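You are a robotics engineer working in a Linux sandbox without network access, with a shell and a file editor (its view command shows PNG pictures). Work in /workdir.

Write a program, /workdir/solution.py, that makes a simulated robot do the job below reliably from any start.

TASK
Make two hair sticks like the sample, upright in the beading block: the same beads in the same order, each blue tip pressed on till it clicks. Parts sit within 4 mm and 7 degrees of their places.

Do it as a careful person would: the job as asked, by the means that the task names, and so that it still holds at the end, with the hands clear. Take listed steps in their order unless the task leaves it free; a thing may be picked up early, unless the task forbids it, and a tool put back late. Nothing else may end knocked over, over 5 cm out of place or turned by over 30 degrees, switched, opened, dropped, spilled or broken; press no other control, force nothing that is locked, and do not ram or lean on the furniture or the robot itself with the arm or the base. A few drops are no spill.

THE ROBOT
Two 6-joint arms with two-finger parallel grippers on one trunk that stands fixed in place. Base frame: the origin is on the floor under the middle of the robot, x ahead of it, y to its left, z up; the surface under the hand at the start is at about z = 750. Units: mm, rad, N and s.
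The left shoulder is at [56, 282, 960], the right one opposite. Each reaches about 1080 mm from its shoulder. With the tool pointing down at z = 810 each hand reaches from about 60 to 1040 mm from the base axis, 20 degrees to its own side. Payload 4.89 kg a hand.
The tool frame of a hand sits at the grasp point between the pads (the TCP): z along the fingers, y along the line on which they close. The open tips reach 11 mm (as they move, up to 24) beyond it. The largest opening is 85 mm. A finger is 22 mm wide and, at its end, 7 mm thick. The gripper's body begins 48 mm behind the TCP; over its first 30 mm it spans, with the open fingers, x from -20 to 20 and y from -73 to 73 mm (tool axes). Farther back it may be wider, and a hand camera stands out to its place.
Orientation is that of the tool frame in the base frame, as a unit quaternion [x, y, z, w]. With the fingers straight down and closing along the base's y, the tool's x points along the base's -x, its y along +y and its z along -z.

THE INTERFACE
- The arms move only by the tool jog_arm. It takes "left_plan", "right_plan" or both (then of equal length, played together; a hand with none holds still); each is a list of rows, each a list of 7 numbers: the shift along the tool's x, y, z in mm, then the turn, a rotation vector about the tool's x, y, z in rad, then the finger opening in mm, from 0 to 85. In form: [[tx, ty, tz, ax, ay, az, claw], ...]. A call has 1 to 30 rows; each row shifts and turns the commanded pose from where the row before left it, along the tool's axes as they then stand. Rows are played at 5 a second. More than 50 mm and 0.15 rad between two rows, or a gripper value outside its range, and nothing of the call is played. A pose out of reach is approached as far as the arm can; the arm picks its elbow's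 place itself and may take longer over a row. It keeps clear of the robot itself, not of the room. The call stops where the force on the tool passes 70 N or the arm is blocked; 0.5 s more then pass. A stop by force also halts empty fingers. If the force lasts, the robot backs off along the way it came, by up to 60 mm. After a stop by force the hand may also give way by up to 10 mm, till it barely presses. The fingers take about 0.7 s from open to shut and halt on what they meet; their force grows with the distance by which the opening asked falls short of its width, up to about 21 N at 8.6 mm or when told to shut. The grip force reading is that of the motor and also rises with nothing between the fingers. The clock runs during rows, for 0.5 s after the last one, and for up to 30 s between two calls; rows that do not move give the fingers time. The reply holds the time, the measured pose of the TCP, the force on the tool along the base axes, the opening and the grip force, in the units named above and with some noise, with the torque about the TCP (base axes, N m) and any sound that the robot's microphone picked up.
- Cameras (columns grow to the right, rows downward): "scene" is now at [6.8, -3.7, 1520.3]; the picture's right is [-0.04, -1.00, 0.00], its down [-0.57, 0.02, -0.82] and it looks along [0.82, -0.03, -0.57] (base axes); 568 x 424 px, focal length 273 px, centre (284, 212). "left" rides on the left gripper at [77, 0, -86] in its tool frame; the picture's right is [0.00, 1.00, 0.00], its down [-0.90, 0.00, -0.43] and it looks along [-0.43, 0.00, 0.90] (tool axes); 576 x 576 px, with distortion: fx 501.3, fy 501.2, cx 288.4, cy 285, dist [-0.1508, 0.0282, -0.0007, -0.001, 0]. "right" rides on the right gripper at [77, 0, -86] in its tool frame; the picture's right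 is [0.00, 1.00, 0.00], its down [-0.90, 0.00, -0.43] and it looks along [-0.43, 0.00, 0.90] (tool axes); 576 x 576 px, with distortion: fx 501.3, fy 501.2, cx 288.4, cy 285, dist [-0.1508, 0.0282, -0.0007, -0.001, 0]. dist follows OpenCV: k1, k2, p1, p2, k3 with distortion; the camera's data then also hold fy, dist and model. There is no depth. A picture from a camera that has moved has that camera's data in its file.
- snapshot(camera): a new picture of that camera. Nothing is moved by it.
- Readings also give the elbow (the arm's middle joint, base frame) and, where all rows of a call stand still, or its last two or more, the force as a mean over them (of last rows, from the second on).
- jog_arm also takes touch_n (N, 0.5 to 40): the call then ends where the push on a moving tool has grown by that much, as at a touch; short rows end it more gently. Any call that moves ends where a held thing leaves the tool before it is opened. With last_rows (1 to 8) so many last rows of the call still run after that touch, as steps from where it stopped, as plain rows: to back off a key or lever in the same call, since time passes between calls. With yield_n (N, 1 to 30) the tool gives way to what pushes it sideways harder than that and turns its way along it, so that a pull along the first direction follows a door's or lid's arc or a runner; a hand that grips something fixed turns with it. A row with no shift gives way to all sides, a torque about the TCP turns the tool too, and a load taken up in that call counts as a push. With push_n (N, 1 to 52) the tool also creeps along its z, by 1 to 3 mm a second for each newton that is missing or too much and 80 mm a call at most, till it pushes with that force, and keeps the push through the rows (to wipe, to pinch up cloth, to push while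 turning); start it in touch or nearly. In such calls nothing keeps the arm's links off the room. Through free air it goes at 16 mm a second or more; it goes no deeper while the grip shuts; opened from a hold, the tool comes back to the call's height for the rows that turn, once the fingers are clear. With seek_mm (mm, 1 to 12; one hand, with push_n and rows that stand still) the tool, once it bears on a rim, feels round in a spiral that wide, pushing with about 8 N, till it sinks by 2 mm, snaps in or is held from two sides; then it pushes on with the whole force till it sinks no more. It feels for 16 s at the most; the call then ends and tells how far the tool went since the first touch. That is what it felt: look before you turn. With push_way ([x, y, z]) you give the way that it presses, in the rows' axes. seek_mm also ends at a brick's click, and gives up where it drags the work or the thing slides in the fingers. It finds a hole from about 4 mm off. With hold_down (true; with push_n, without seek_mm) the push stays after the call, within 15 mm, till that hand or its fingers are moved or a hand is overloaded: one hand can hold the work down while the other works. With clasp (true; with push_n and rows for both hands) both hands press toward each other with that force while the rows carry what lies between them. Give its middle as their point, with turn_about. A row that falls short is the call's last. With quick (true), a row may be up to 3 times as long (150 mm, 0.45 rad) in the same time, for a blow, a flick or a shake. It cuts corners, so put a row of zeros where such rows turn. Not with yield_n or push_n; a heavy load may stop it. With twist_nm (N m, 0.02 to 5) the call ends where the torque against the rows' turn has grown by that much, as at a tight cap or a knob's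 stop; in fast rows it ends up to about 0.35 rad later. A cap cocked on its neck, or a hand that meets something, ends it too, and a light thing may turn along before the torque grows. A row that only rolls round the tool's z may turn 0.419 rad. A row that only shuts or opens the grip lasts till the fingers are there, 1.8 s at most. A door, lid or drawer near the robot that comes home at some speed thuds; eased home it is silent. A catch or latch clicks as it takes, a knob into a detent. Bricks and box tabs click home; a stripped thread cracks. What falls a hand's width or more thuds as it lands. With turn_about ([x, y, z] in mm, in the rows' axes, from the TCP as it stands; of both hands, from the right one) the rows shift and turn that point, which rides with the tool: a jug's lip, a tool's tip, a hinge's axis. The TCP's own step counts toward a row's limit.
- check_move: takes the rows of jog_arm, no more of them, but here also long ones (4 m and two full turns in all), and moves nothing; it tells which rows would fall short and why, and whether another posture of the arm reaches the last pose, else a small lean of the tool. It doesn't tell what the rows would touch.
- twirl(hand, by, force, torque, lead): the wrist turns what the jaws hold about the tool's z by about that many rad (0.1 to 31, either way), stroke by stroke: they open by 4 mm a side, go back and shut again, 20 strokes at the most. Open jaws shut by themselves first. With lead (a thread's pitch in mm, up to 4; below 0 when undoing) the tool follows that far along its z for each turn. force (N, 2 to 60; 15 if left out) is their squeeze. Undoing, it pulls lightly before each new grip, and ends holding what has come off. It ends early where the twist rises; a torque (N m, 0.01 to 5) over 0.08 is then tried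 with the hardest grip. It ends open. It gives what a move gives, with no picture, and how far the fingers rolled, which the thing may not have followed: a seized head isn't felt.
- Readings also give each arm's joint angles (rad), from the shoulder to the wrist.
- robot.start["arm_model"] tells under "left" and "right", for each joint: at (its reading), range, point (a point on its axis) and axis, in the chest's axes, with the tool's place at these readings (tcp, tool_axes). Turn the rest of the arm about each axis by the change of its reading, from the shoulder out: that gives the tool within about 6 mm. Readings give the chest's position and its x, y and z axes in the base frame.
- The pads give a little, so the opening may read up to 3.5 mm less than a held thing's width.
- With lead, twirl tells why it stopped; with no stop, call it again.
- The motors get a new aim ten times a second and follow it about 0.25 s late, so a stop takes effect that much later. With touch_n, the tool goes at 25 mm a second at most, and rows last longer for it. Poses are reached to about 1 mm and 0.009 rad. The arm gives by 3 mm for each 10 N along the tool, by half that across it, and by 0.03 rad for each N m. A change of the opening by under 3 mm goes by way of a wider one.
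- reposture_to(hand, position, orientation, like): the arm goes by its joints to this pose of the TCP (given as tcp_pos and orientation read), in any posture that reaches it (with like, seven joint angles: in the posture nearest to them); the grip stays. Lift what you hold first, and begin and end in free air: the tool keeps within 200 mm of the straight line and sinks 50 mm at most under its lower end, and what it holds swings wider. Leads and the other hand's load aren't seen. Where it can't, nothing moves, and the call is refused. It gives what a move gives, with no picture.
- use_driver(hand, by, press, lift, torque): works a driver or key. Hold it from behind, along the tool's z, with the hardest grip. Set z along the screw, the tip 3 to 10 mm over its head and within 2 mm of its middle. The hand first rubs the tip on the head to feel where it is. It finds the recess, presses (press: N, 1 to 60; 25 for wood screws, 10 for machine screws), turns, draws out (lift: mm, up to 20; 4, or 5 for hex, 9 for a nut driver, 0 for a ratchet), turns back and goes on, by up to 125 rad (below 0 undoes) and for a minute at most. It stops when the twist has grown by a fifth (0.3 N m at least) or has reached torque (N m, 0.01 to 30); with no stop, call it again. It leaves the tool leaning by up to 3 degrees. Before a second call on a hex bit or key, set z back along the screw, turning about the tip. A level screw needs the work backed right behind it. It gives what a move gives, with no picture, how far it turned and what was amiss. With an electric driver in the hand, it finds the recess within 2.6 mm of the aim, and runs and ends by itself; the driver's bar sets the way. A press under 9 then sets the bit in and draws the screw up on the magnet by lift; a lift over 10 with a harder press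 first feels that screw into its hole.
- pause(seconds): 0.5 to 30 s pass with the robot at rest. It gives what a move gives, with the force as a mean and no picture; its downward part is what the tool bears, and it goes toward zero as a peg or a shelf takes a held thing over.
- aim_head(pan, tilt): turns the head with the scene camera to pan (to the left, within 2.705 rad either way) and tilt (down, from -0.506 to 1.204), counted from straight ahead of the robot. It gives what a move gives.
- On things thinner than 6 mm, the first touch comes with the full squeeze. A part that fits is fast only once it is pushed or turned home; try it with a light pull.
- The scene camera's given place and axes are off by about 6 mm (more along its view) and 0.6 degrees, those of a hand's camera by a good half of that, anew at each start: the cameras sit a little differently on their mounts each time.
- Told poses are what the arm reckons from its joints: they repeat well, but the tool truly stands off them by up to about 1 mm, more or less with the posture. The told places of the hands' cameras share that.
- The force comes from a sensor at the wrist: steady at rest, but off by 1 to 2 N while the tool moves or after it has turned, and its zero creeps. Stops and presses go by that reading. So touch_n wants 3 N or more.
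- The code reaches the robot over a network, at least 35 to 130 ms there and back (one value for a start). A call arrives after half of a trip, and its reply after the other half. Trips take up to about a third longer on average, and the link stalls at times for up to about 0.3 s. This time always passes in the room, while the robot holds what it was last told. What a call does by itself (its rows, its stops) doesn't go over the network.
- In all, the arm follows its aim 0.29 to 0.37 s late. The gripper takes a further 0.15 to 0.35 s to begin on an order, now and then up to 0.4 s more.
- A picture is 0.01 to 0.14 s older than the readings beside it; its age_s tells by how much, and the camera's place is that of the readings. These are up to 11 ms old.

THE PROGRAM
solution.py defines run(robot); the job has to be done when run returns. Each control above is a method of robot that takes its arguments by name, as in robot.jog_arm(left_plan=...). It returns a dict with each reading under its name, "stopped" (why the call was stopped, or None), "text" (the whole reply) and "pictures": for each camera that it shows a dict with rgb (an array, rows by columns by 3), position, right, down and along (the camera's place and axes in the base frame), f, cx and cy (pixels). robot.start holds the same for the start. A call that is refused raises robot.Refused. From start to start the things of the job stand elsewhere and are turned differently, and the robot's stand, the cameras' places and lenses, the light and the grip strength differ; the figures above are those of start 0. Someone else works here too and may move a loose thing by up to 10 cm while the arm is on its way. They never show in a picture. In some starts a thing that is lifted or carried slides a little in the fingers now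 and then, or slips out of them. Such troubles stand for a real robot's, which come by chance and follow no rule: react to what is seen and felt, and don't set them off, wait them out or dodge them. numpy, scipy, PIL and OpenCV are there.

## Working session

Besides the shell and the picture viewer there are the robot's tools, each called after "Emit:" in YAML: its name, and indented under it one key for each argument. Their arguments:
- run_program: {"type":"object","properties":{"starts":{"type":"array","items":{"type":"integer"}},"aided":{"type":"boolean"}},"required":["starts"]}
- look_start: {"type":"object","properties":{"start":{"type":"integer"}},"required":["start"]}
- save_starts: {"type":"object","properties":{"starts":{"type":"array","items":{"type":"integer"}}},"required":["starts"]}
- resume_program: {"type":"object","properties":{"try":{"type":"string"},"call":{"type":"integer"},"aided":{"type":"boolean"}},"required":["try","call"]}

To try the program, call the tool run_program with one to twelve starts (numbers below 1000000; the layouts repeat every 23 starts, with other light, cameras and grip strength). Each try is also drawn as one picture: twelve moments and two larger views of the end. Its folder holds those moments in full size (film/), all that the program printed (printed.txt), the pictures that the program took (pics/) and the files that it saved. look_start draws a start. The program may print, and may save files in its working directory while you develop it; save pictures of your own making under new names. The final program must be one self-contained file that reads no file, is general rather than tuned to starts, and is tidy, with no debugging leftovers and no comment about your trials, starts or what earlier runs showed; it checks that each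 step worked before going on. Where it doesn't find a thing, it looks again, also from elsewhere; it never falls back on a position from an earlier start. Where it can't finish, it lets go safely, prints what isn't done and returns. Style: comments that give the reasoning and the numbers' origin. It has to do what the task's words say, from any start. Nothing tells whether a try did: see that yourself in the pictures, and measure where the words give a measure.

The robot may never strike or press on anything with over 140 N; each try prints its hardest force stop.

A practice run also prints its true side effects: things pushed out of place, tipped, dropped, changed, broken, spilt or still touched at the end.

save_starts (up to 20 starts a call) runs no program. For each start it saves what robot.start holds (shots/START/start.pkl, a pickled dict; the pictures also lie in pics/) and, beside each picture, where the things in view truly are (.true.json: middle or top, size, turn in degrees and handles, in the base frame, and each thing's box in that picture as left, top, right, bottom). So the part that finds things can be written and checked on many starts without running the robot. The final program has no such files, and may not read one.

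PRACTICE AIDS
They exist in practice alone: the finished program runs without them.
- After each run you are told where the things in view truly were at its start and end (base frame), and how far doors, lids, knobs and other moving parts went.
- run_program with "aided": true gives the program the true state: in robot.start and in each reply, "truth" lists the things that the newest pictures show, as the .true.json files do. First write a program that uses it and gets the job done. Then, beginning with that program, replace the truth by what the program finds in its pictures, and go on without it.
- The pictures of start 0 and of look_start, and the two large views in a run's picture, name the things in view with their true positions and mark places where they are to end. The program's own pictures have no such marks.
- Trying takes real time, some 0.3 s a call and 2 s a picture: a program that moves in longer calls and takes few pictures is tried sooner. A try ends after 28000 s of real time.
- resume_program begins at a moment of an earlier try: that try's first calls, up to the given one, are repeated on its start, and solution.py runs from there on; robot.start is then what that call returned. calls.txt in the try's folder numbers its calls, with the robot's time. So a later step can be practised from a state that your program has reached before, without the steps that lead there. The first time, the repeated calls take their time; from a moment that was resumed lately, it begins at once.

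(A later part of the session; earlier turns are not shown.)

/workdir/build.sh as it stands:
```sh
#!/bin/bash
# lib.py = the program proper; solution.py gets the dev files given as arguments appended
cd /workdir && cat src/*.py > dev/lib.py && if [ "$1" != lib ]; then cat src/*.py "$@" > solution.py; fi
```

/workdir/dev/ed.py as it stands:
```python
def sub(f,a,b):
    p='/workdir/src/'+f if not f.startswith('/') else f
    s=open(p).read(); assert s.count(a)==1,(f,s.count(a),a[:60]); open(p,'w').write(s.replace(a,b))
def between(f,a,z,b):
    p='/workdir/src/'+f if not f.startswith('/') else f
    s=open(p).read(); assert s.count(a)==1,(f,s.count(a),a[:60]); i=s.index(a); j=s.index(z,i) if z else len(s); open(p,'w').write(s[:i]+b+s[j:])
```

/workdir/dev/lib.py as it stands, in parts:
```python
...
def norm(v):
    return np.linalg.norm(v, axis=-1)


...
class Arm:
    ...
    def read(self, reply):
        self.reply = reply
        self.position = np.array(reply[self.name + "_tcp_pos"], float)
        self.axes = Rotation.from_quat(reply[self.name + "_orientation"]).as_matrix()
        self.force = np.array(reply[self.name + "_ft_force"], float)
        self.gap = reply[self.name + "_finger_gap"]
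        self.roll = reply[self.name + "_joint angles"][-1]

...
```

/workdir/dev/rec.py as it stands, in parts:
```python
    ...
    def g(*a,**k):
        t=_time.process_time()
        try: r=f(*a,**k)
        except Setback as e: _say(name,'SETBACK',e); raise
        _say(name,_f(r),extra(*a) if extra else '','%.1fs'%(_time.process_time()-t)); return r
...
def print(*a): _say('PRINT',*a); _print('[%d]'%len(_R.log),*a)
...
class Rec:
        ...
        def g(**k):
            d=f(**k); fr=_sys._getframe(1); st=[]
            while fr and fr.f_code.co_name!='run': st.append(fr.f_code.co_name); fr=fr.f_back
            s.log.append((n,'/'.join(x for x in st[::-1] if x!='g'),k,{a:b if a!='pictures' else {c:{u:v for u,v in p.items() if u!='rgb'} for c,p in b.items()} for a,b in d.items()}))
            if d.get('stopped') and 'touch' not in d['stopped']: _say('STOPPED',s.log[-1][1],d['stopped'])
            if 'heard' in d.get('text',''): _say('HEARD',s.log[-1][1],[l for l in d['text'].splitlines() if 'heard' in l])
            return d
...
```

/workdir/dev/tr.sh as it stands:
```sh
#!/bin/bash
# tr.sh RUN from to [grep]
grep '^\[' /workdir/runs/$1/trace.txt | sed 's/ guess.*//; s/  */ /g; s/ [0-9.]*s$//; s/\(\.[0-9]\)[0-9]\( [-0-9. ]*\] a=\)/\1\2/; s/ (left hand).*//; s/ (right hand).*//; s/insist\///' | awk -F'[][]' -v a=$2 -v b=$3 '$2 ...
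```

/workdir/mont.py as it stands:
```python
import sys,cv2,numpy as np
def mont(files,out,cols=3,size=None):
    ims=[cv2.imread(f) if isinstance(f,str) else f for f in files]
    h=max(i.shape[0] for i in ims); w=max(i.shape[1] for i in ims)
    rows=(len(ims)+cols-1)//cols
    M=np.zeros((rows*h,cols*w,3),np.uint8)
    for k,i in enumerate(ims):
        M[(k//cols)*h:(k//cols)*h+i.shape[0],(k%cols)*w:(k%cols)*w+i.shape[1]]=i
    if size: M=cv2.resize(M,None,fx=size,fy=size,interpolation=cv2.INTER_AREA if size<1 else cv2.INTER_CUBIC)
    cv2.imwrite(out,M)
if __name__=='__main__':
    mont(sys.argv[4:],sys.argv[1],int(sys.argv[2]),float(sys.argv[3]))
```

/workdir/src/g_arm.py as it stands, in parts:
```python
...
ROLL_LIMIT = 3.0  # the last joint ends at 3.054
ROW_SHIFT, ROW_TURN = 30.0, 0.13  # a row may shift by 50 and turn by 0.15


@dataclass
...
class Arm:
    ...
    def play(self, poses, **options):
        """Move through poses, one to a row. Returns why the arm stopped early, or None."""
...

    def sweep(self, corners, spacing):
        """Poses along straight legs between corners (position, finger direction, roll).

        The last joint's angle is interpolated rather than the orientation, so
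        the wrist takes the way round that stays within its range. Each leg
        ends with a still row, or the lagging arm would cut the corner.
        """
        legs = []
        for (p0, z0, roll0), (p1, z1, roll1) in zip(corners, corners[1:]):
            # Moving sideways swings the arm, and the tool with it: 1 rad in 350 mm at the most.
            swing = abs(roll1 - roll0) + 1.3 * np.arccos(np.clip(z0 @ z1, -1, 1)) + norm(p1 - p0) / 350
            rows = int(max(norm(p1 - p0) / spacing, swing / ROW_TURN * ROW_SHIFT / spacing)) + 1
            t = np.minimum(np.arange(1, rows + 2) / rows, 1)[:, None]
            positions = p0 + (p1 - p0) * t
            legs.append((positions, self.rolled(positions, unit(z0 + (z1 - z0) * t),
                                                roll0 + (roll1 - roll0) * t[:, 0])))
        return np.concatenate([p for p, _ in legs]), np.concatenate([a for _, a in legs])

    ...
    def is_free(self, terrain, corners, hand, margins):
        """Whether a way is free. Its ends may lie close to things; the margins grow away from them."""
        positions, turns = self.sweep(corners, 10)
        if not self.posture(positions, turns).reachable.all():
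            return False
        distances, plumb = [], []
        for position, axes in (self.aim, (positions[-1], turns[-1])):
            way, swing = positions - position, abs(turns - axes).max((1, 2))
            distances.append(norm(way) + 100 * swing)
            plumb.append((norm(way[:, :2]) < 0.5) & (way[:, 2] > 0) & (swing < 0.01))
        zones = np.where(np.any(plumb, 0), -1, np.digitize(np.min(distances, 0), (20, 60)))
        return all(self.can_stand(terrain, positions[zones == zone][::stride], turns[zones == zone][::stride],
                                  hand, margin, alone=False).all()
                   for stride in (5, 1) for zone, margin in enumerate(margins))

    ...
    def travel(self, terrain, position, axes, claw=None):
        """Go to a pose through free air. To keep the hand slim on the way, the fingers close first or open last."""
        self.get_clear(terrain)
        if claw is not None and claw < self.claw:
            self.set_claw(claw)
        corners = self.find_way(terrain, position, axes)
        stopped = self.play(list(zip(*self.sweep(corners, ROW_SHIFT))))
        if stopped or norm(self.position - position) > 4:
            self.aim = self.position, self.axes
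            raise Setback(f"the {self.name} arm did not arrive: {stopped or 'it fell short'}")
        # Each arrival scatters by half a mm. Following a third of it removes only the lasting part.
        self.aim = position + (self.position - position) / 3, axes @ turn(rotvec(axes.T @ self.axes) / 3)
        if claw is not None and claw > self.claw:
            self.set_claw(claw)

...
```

```bash
cd /workdir; cat > /tmp/sj.py <<'E'
import glob,pickle,re,numpy as np,sys
np.set_printoptions(precision=1,suppress=True,linewidth=200)
V=lambda s:np.array([float(x) for x in s.strip('[]').split()])
N=0
for run in sorted(glob.glob('/workdir/runs/0[12]*')):
    if run.split('/')[-1][:3] not in('016','018','020','021','022'): continue
    try: tr=[l for l in open(run+'/trace.txt').read().splitlines() if l.startswith('[')]
    except Exception: continue
    prev=None; ev=[]
    for l in tr:
        if ' pick ' in l: prev=None; N+=1; k=0
        if 'left the tool' in l and 'STOPPED' in l or 'PRINT' in l and 'slipped' in l: ev.append('OUT'+l[:5])
        if 'fit_held' in l:
            w=re.findall(r'\[[-0-9. ]+\]',l); c,a=V(w[1]),V(w[2]); k+=1
            if prev is not None and (np.linalg.norm(c-prev[0])>1.6 or a@prev[1]/np.linalg.norm(a)/np.linalg.norm(prev[1])<np.cos(.12)): ev.append(f"{l[:5]}{l.split()[2][:3]}#{k}{(c-prev[0])[[0,2]]}{np.degrees(np.arccos(min(1,a@prev[1]/np.linalg.norm(a)/np.linalg.norm(prev[1])))):.0f}")
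            prev=c,a
    if ev: print(run.split('/')[-1].replace('start',''),*ev)
print(N)
E
python3 /tmp/sj.py
```

```text
016_12 [170]red#2[1.7 2.2]3 [301]blu#2[ 0.2 -0.4]7
016_13 OUT[126] OUT[186] [339]gre#3[-2.  -2.1]4
016_15 [224]whi#2[-2.6  4.2]0 [227]whi#3[ 2.2 -3.8]0
016_16 [171]sti#2[-0.9  3. ]1 [478]gre#3[-3.4 -1.5]1
016_17 [111]red#2[ 1.1 -1.3]1
016_18 [136]sti#2[1.2 1.5]1 [464]yel#2[ 1.1 -1.5]2
016_19 [372]red#2[ 1.2 -1.8]1
016_20 [192]sti#3[1.3 1.5]2
016_21 [206]whi#2[-1.2  1.8]3
018_115 [178]sti#2[0.6 1.9]0 [445]red#2[ 3.  -3.7]4
018_116 [179]sti#2[1.4 1.1]2
018_118 [502]gre#2[-1.4  1.7]2
018_120 [183]sti#2[1.2 1.4]1
018_121 [185]sti#2[1.2 1.4]1 [256]whi#2[-1.4  2.4]1 [259]whi#3[ 1.5 -2.7]2 OUT[443] [495]whi#2[-1.6  2.5]1 OUT[571] [597]yel#2[-5.9 -4.3]4
018_123 [143]sti#2[0.9 1.8]1 [294]yel#2[ 0.8 -1.5]3 OUT[552] [579]blu#2[-0.3 -2.6]6 OUT[617]
018_124 [191]red#2[-1.9 -1.2]2 [291]yel#2[-1.5 -1.2]1
018_125 OUT[193] [218]red#2[-1.   1.6]5 [242]red#2[-1.1  1.9]2 OUT[428] OUT[486] [556]gre#2[-1.2  1.4]1
018_126 [522]blu#4[ 3.3 -5. ]34
020_150 [470]yel#2[-0.9 -2.5]5 OUT[499]
020_151 [172]sti#2[1.1 1.3]1 [454]gre#2[-1.7 -1.6]1
020_154 [168]sti#2[1.2 1.1]1
020_155 OUT[182] OUT[507]
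020_156 [136]sti#2[1.1 1.2]1
020_157 [377]red#2[ 1.4 -2. ]1
020_158 OUT[140] OUT[179]
020_159 [283]yel#2[ 0.7 -1.4]5 [437]whi#2[ 1.  -1.5]1
020_160 [440]gre#2[-3.1 -0.6]1
020_168 [298]yel#2[-1.1 -4.9]1 [482]gre#3[-1.7 -1.6]1
021_185 [561]gre#3[6.8 8.1]55 [564]gre#4[-1.7 -0.5]20 [569]gre#5[-9.5 -1.2]51 [572]gre#6[-0.4 -0.5]16
021_192 [145]sti#2[0.7 1.7]0
021_195 [210]whi#2[-1.7  2.7]2 [213]whi#3[ 1.  -1.5]1 [395]whi#2[-0.9  1.3]1
021_197 OUT[180] [228]sti#2[-0.1  1.7]0 [261]red#2[-1.9  1.2]1 OUT[478]
021_198 OUT[142] [207]sti#2[0.9 1.5]1 [375]blu#3[ 1.1 -1.4]0 [486]gre#2[-7.6 -2.3]2
021_202 [136]sti#2[1.1 1.3]1
021_203 [197]red#2[-7.4 -1.8]3 [470]gre#2[-1.1  1.5]0
022_208 OUT[165] OUT[190] OUT[226] [308]sti#2[0.8 1.7]1 OUT[403] [646]yel#2[-2.1 -1.8]1
022_209 [157]sti#2[1.8 1.3]2
022_212 OUT[164] OUT[189] OUT[412] [499]red#3[-2.7 -1. ]3
022_213 [184]sti#2[-2.2  2.6]9 [187]sti#3[ 1.8 -2.4]9
022_214 [483]yel#2[-1.1  1.4]0
022_219 OUT[102] [161]sti#2[1.1 1.4]1
022_223 OUT[231] [409]red#2[-4.3 -3.9]3
022_224 OUT[149] [212]sti#3[1.  1.5]1
022_227 [348]yel#2[-3.2 -0.2]0
022_228 OUT[291] [434]red#2[-0.8  1.6]4 [554]yel#2[ 1.2 -1.5]2
808
```

```bash
cd /workdir/dev; cat > /tmp/e.py <<'E'
from ed import *
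f='../src/g_arm.py'
sub(f,"""ROW_SHIFT, ROW_TURN = 30.0, 0.13  # a row may shift by 50 and turn by 0.15
""","""ROW_SHIFT, ROW_TURN = 30.0, 0.13  # a row may shift by 50 and turn by 0.15
CARRY_SHIFT = 10.0  # 50 mm/s: a round thing that is dropped keeps the hand's speed, and the table has no rim
""")
sub(f,"""    def sweep(self, corners, spacing):
        \"\"\"Poses along straight legs between corners (position, finger direction, roll).
""","""    def sweep(self, corners, shift_step, turn_step):
        \"\"\"Poses, a step apart, along straight legs between corners (position, finger direction, roll).
""")
sub(f,"rows = int(max(norm(p1 - p0) / spacing, swing / ROW_TURN * ROW_SHIFT / spacing)) + 1","rows = int(max(norm(p1 - p0) / shift_step, swing / turn_step)) + 1")
sub(f,"self.sweep(corners, 10)","self.sweep(corners, ROW_SHIFT / 3, ROW_TURN / 3)")
sub(f,"""        stopped = self.play(list(zip(*self.sweep(corners, ROW_SHIFT))))
""","""        stopped = self.play(list(zip(*self.sweep(corners, CARRY_SHIFT if self.held else ROW_SHIFT, ROW_TURN))))
""")
E
PYTHONPATH=. python3 /tmp/e.py; cd ..; grep -n "sweep(" src/*.py; W=190 dev/tr.sh 022_start217 215 245; python3 dev/show.py 022_start217 pics 0.67 220 224 235 243
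```

```text
src/g_arm.py:145:    def sweep(self, corners, shift_step, turn_step):
src/g_arm.py:206:        positions, turns = self.sweep(corners, ROW_SHIFT / 3, ROW_TURN / 3)
src/g_arm.py:235:        stopped = self.play(list(zip(*self.sweep(corners, CARRY_SHIFT if self.held else ROW_SHIFT, ROW_TURN))))
[215] fit_pin (pin c=[873.8 10.0 930.35] a=[-0.01 0. 1. ] cl=2.39 cr=0.00; red bead c=[873.78 9.75 882.61] a=[-0.01 0. 1. ] cl=2.48 cr=0.00)
[215] has_arrived True
[221] examine white bead c=[721.4 236.93 763. ] a=[0. 0. 1.] cl=3.54 cr=0.88
[221] plan_grasp left p=[727.69 240.35 784.57] z=[-0.54 -0.3 -0.79] y=[-0.48 0.88 0. ] open=36.0 final=True held=[-7.7 -0. 21.35] [ 0.62 0. -0.79]
[224] refind white bead c=[721.8 237.04 763. ] a=[0. 0. 1.] cl=3.78 cr=0.79
[229] PRINT Trying again: the fingers closed to 0.0 mm, which is not the white bead.
[237] examine white bead c=[914.9 -74.19 763. ] a=[0. 0. 1.] cl=3.09 cr=0.88
[237] plan_grasp right p=[912.08 -80.68 784.57] z=[ 0.25 0.56 -0.79] y=[ 0.92 -0.4 0. ] open=36.0 final=True held=[-7.7 -0. 21.35] [ 0.62 0. -0.79]
[240] refind white bead c=[915.0 -74.3 763. ] a=[0. 0. 1.] cl=3.34 cr=0.50
[243] pick gap=22.4 held=[-7.97 -0. 20.4 ]
[245] fit_held white bead c=[-6.3 0.45 20.88] a=[ 0.61 -0.02 -0.79] cl=3.31 cr=0.00
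```

View /tmp/m.png

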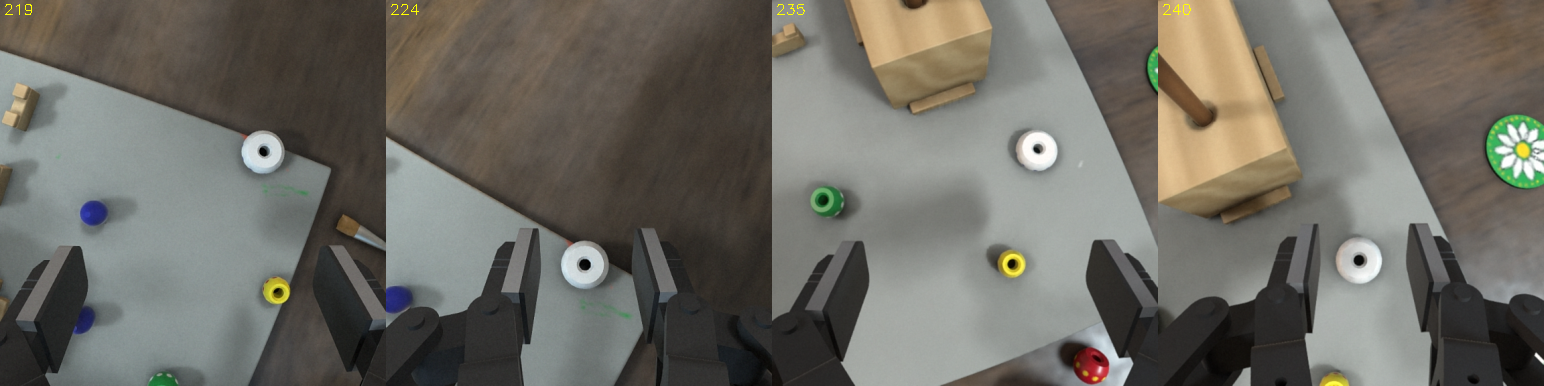

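```bash
cd /workdir; python3 dev/show.py 022_start217 225 229; python3 dev/show.py 022_start217 241 244; W=150 dev/tr.sh 022_start217 246 577 "examine white"; cat > /tmp/sg2.py <<'E'
import glob,pickle,re,numpy as np,sys,collections
V=lambda s:np.array([float(x) for x in s.strip('[]').split()])
D=collections.defaultdict(list); H=collections.defaultdict(collections.Counter)
for run in sorted(glob.glob('/workdir/runs/0[12]*')):
    if run.split('/')[-1][:3] not in('018','020','021','022'): continue
    try: tr=[l for l in open(run+'/trace.txt').read().splitlines() if l.startswith('[')]
    except Exception: continue
    for l in tr:
        if ' examine ' in l and 'None' not in l[:22]: kind=l.split()[2]
        if 'plan_grasp' in l and 'held' in l: g=V(re.findall(r'\[[-0-9. ]+\]',l)[4])
        m=re.search(r'pick gap=([0-9.]+)',l) or re.search(r'PRINT.*closed to ([0-9.]+)',l)
        if m: D[kind].append(float(m.group(1))); H[kind][tuple(g[[0,2]].round().tolist())]+=1
for k,v in D.items(): print(k,sorted(collections.Counter(np.round(np.array(v)*2)/2).items()).__repr__().replace('np.float64',''),'\n  ',H[k].most_common(5))
E
python3 /tmp/sg2.py; sed -n 1,200p src/e_parts.py | grep -n -A42 "^class Kind"
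```

```text
225 480 take_hold/line l 8 [728.7, 240.2, 789.9] F [0.4, -0.7, 0.0] gap 36.4  
226 482 take_hold/line l 5 [728.5, 240.4, 784.6] F [-0.2, -0.3, -0.1] gap 36.4  
227 484 set_claw/settle l 2 [728.5, 240.4, 784.6] F [-0.3, 0.3, -0.1] gap 0.0  
228 485 set_claw/settle l 2 [728.6, 240.4, 784.6] F [-0.3, 0.3, -0.6] gap 36.0  
229 486 take_hold/line l 2 [728.3, 240.4, 820.8] F [-0.2, 0.0, -0.6] gap 36.0  
241 516 take_hold/line r 8 [912.7, -81.1, 789.2] F [0.3, 0.1, 0.6] gap 36.0  
242 517 take_hold/line r 5 [912.6, -80.0, 784.0] F [0.2, -0.1, -0.6] gap 36.0  
243 519 set_claw/settle r 2 [912.4, -81.2, 784.3] F [0.2, -0.2, 0.4] gap 22.4  
244 520 pick/line r 4 [912.4, -80.8, 819.6] F [0.1, -0.9, -1.2] gap 22.4  
[434] examine white bead c=[705.6 203.25 758.97] a=[-0.52 0.09 0.85] cl=3.89 cr=1.06
white [((0.0), 2), ((22.0), 47), ((22.5), 21), ((23.0), 1), ((23.5), 14), ((24.0), 29)] 
   [((-8.0, 21.0), 94), ((-7.0, 21.0), 11), ((-6.0, 20.0), 7), ((4.0, 21.0), 1), ((7.0, 21.0), 1)]
yellow [((12.0), 1), ((13.5), 6), ((14.0), 39), ((14.5), 37), ((15.0), 25)] 
   [((-7.0, 21.0), 97), ((7.0, 21.0), 4), ((-6.0, 20.0), 2), ((8.0, 22.0), 2), ((-0.0, 22.0), 1)]
stick [((0.0), 1), ((5.0), 3), ((7.5), 1), ((13.0), 33), ((13.5), 73)] 
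   [((14.0, 33.0), 22), ((13.0, 33.0), 12), ((15.0, 32.0), 9), ((10.0, 32.0), 8), ((13.0, 32.0), 8)]
red [((0.0), 1), ((5.0), 1), ((18.0), 1), ((18.5), 35), ((19.0), 33), ((19.5), 32), ((20.0), 7)] 
   [((-6.0, 20.0), 71), ((-7.0, 21.0), 20), ((4.0, 18.0), 5), ((6.0, 20.0), 3), ((7.0, 21.0), 3)]
green [((14.5), 1), ((16.5), 21), ((17.0), 51), ((17.5), 30), ((18.0), 1)] 
   [((-6.0, 20.0), 88), ((-8.0, 22.0), 4), ((6.0, 20.0), 4), ((8.0, 22.0), 3), ((4.0, 18.0), 2)]
blue [((13.0), 7), ((13.5), 40), ((14.0), 64)] 
   [((-5.0, 18.0), 73), ((9.0, 19.0), 16), ((-5.0, 19.0), 8), ((7.0, 18.0), 3), ((10.0, 20.0), 2)]
5:class Kind:
6-    """A kind of part: a body of revolution in one colour."""
7-    name: str
8-    colour: np.ndarray
9-    profile: np.ndarray  # (height above the centre, radius)
10-    bored_ends: tuple = ()  # 1 is the upper end, -1 the lower
11-    dots: np.ndarray = None  # the colour of the dots round its waist
12-    grip: float = 0.0  # the height at which it is widest, and is held
13-
14-    @property
15-    def radius(self):
16-        return self.profile[:, 1].max()
17-
18-    @property
19-    def length(self):
20-        return np.ptp(self.profile[:, 0])
21-
22-    def extent(self, axes, directions):
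23-        """How far the body reaches from its centre in some directions."""
24-        along = dot(directions, axes)
25-        sideways = np.sqrt(np.maximum(dot(directions, directions) - along ** 2, 0))
26-        return (np.stack([along, sideways], -1) @ self.profile.T).max(-1)
27-
28-
29-def bead_kind(name, colour, dots, width, length):
30-    """Every bead is a barrel whose flat faces are three quarters as wide as its waist."""
31-    level = np.linspace(-1, 1, 9)
32-    return Kind(name, colour, np.c_[level * length / 2, (1 - level ** 2 / 4) * width / 2], (1, -1), dots)
33-
34-
35-BEADS = [bead_kind("red bead", RED, YELLOW, 20, 14), bead_kind("white bead", WHITE, BLUE, 24, 10),
36-         bead_kind("green bead", GREEN, WHITE, 18, 15), bead_kind("yellow bead", YELLOW, RED, 15, 12)]
37-TIP = Kind("blue tip", BLUE, np.array([(-9.5, 5.7), (-6.5, 6.6), (-2.9, 7.0), (1.0, 6.6), (3.8, 5.7),
38-                                       (6.7, 4.1), (9.5, 1.3)]), (-1,), grip=-2.5)
39-STICK = Kind("stick", BROWN, np.array([(0, 1.3), (6, 2.3), (36, 4.0), (94, 4.0), (97, 6.8), (109.9, 6.8),
40-                                       (110, 2.5), (169, 2.5)]) - (STICK_LENGTH / 2, 0), grip=20.0)
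41-# Three convex pieces of a stick, which fix its place lengthwise.
42-POINT = Kind("point", BROWN, np.array([(-3, 1.3), (3, 2.3)]))
43-COLLAR = Kind("collar", BROWN, np.array([(-8, 4.0), (-5, 6.8), (7.4, 6.8), (8, 6.2)]))
44-PIN_END = Kind("pin", BRASS, np.array([(-4, 2.5), (2.4, 2.5), (4, 1.3)]))
45-BORE_RIMS = [(4.1, 0.0, 0.25), (2.85, 1.2, 0.5)]  # the countersink's edges: radius, depth, weight in a fit
46-
47-
```

```bash
cd /workdir; ./build.sh lib; ./build.sh dev/rec.py; awk 'length>120' src/*.py; python3 -c "import solution"
```

```text
(no output)
```

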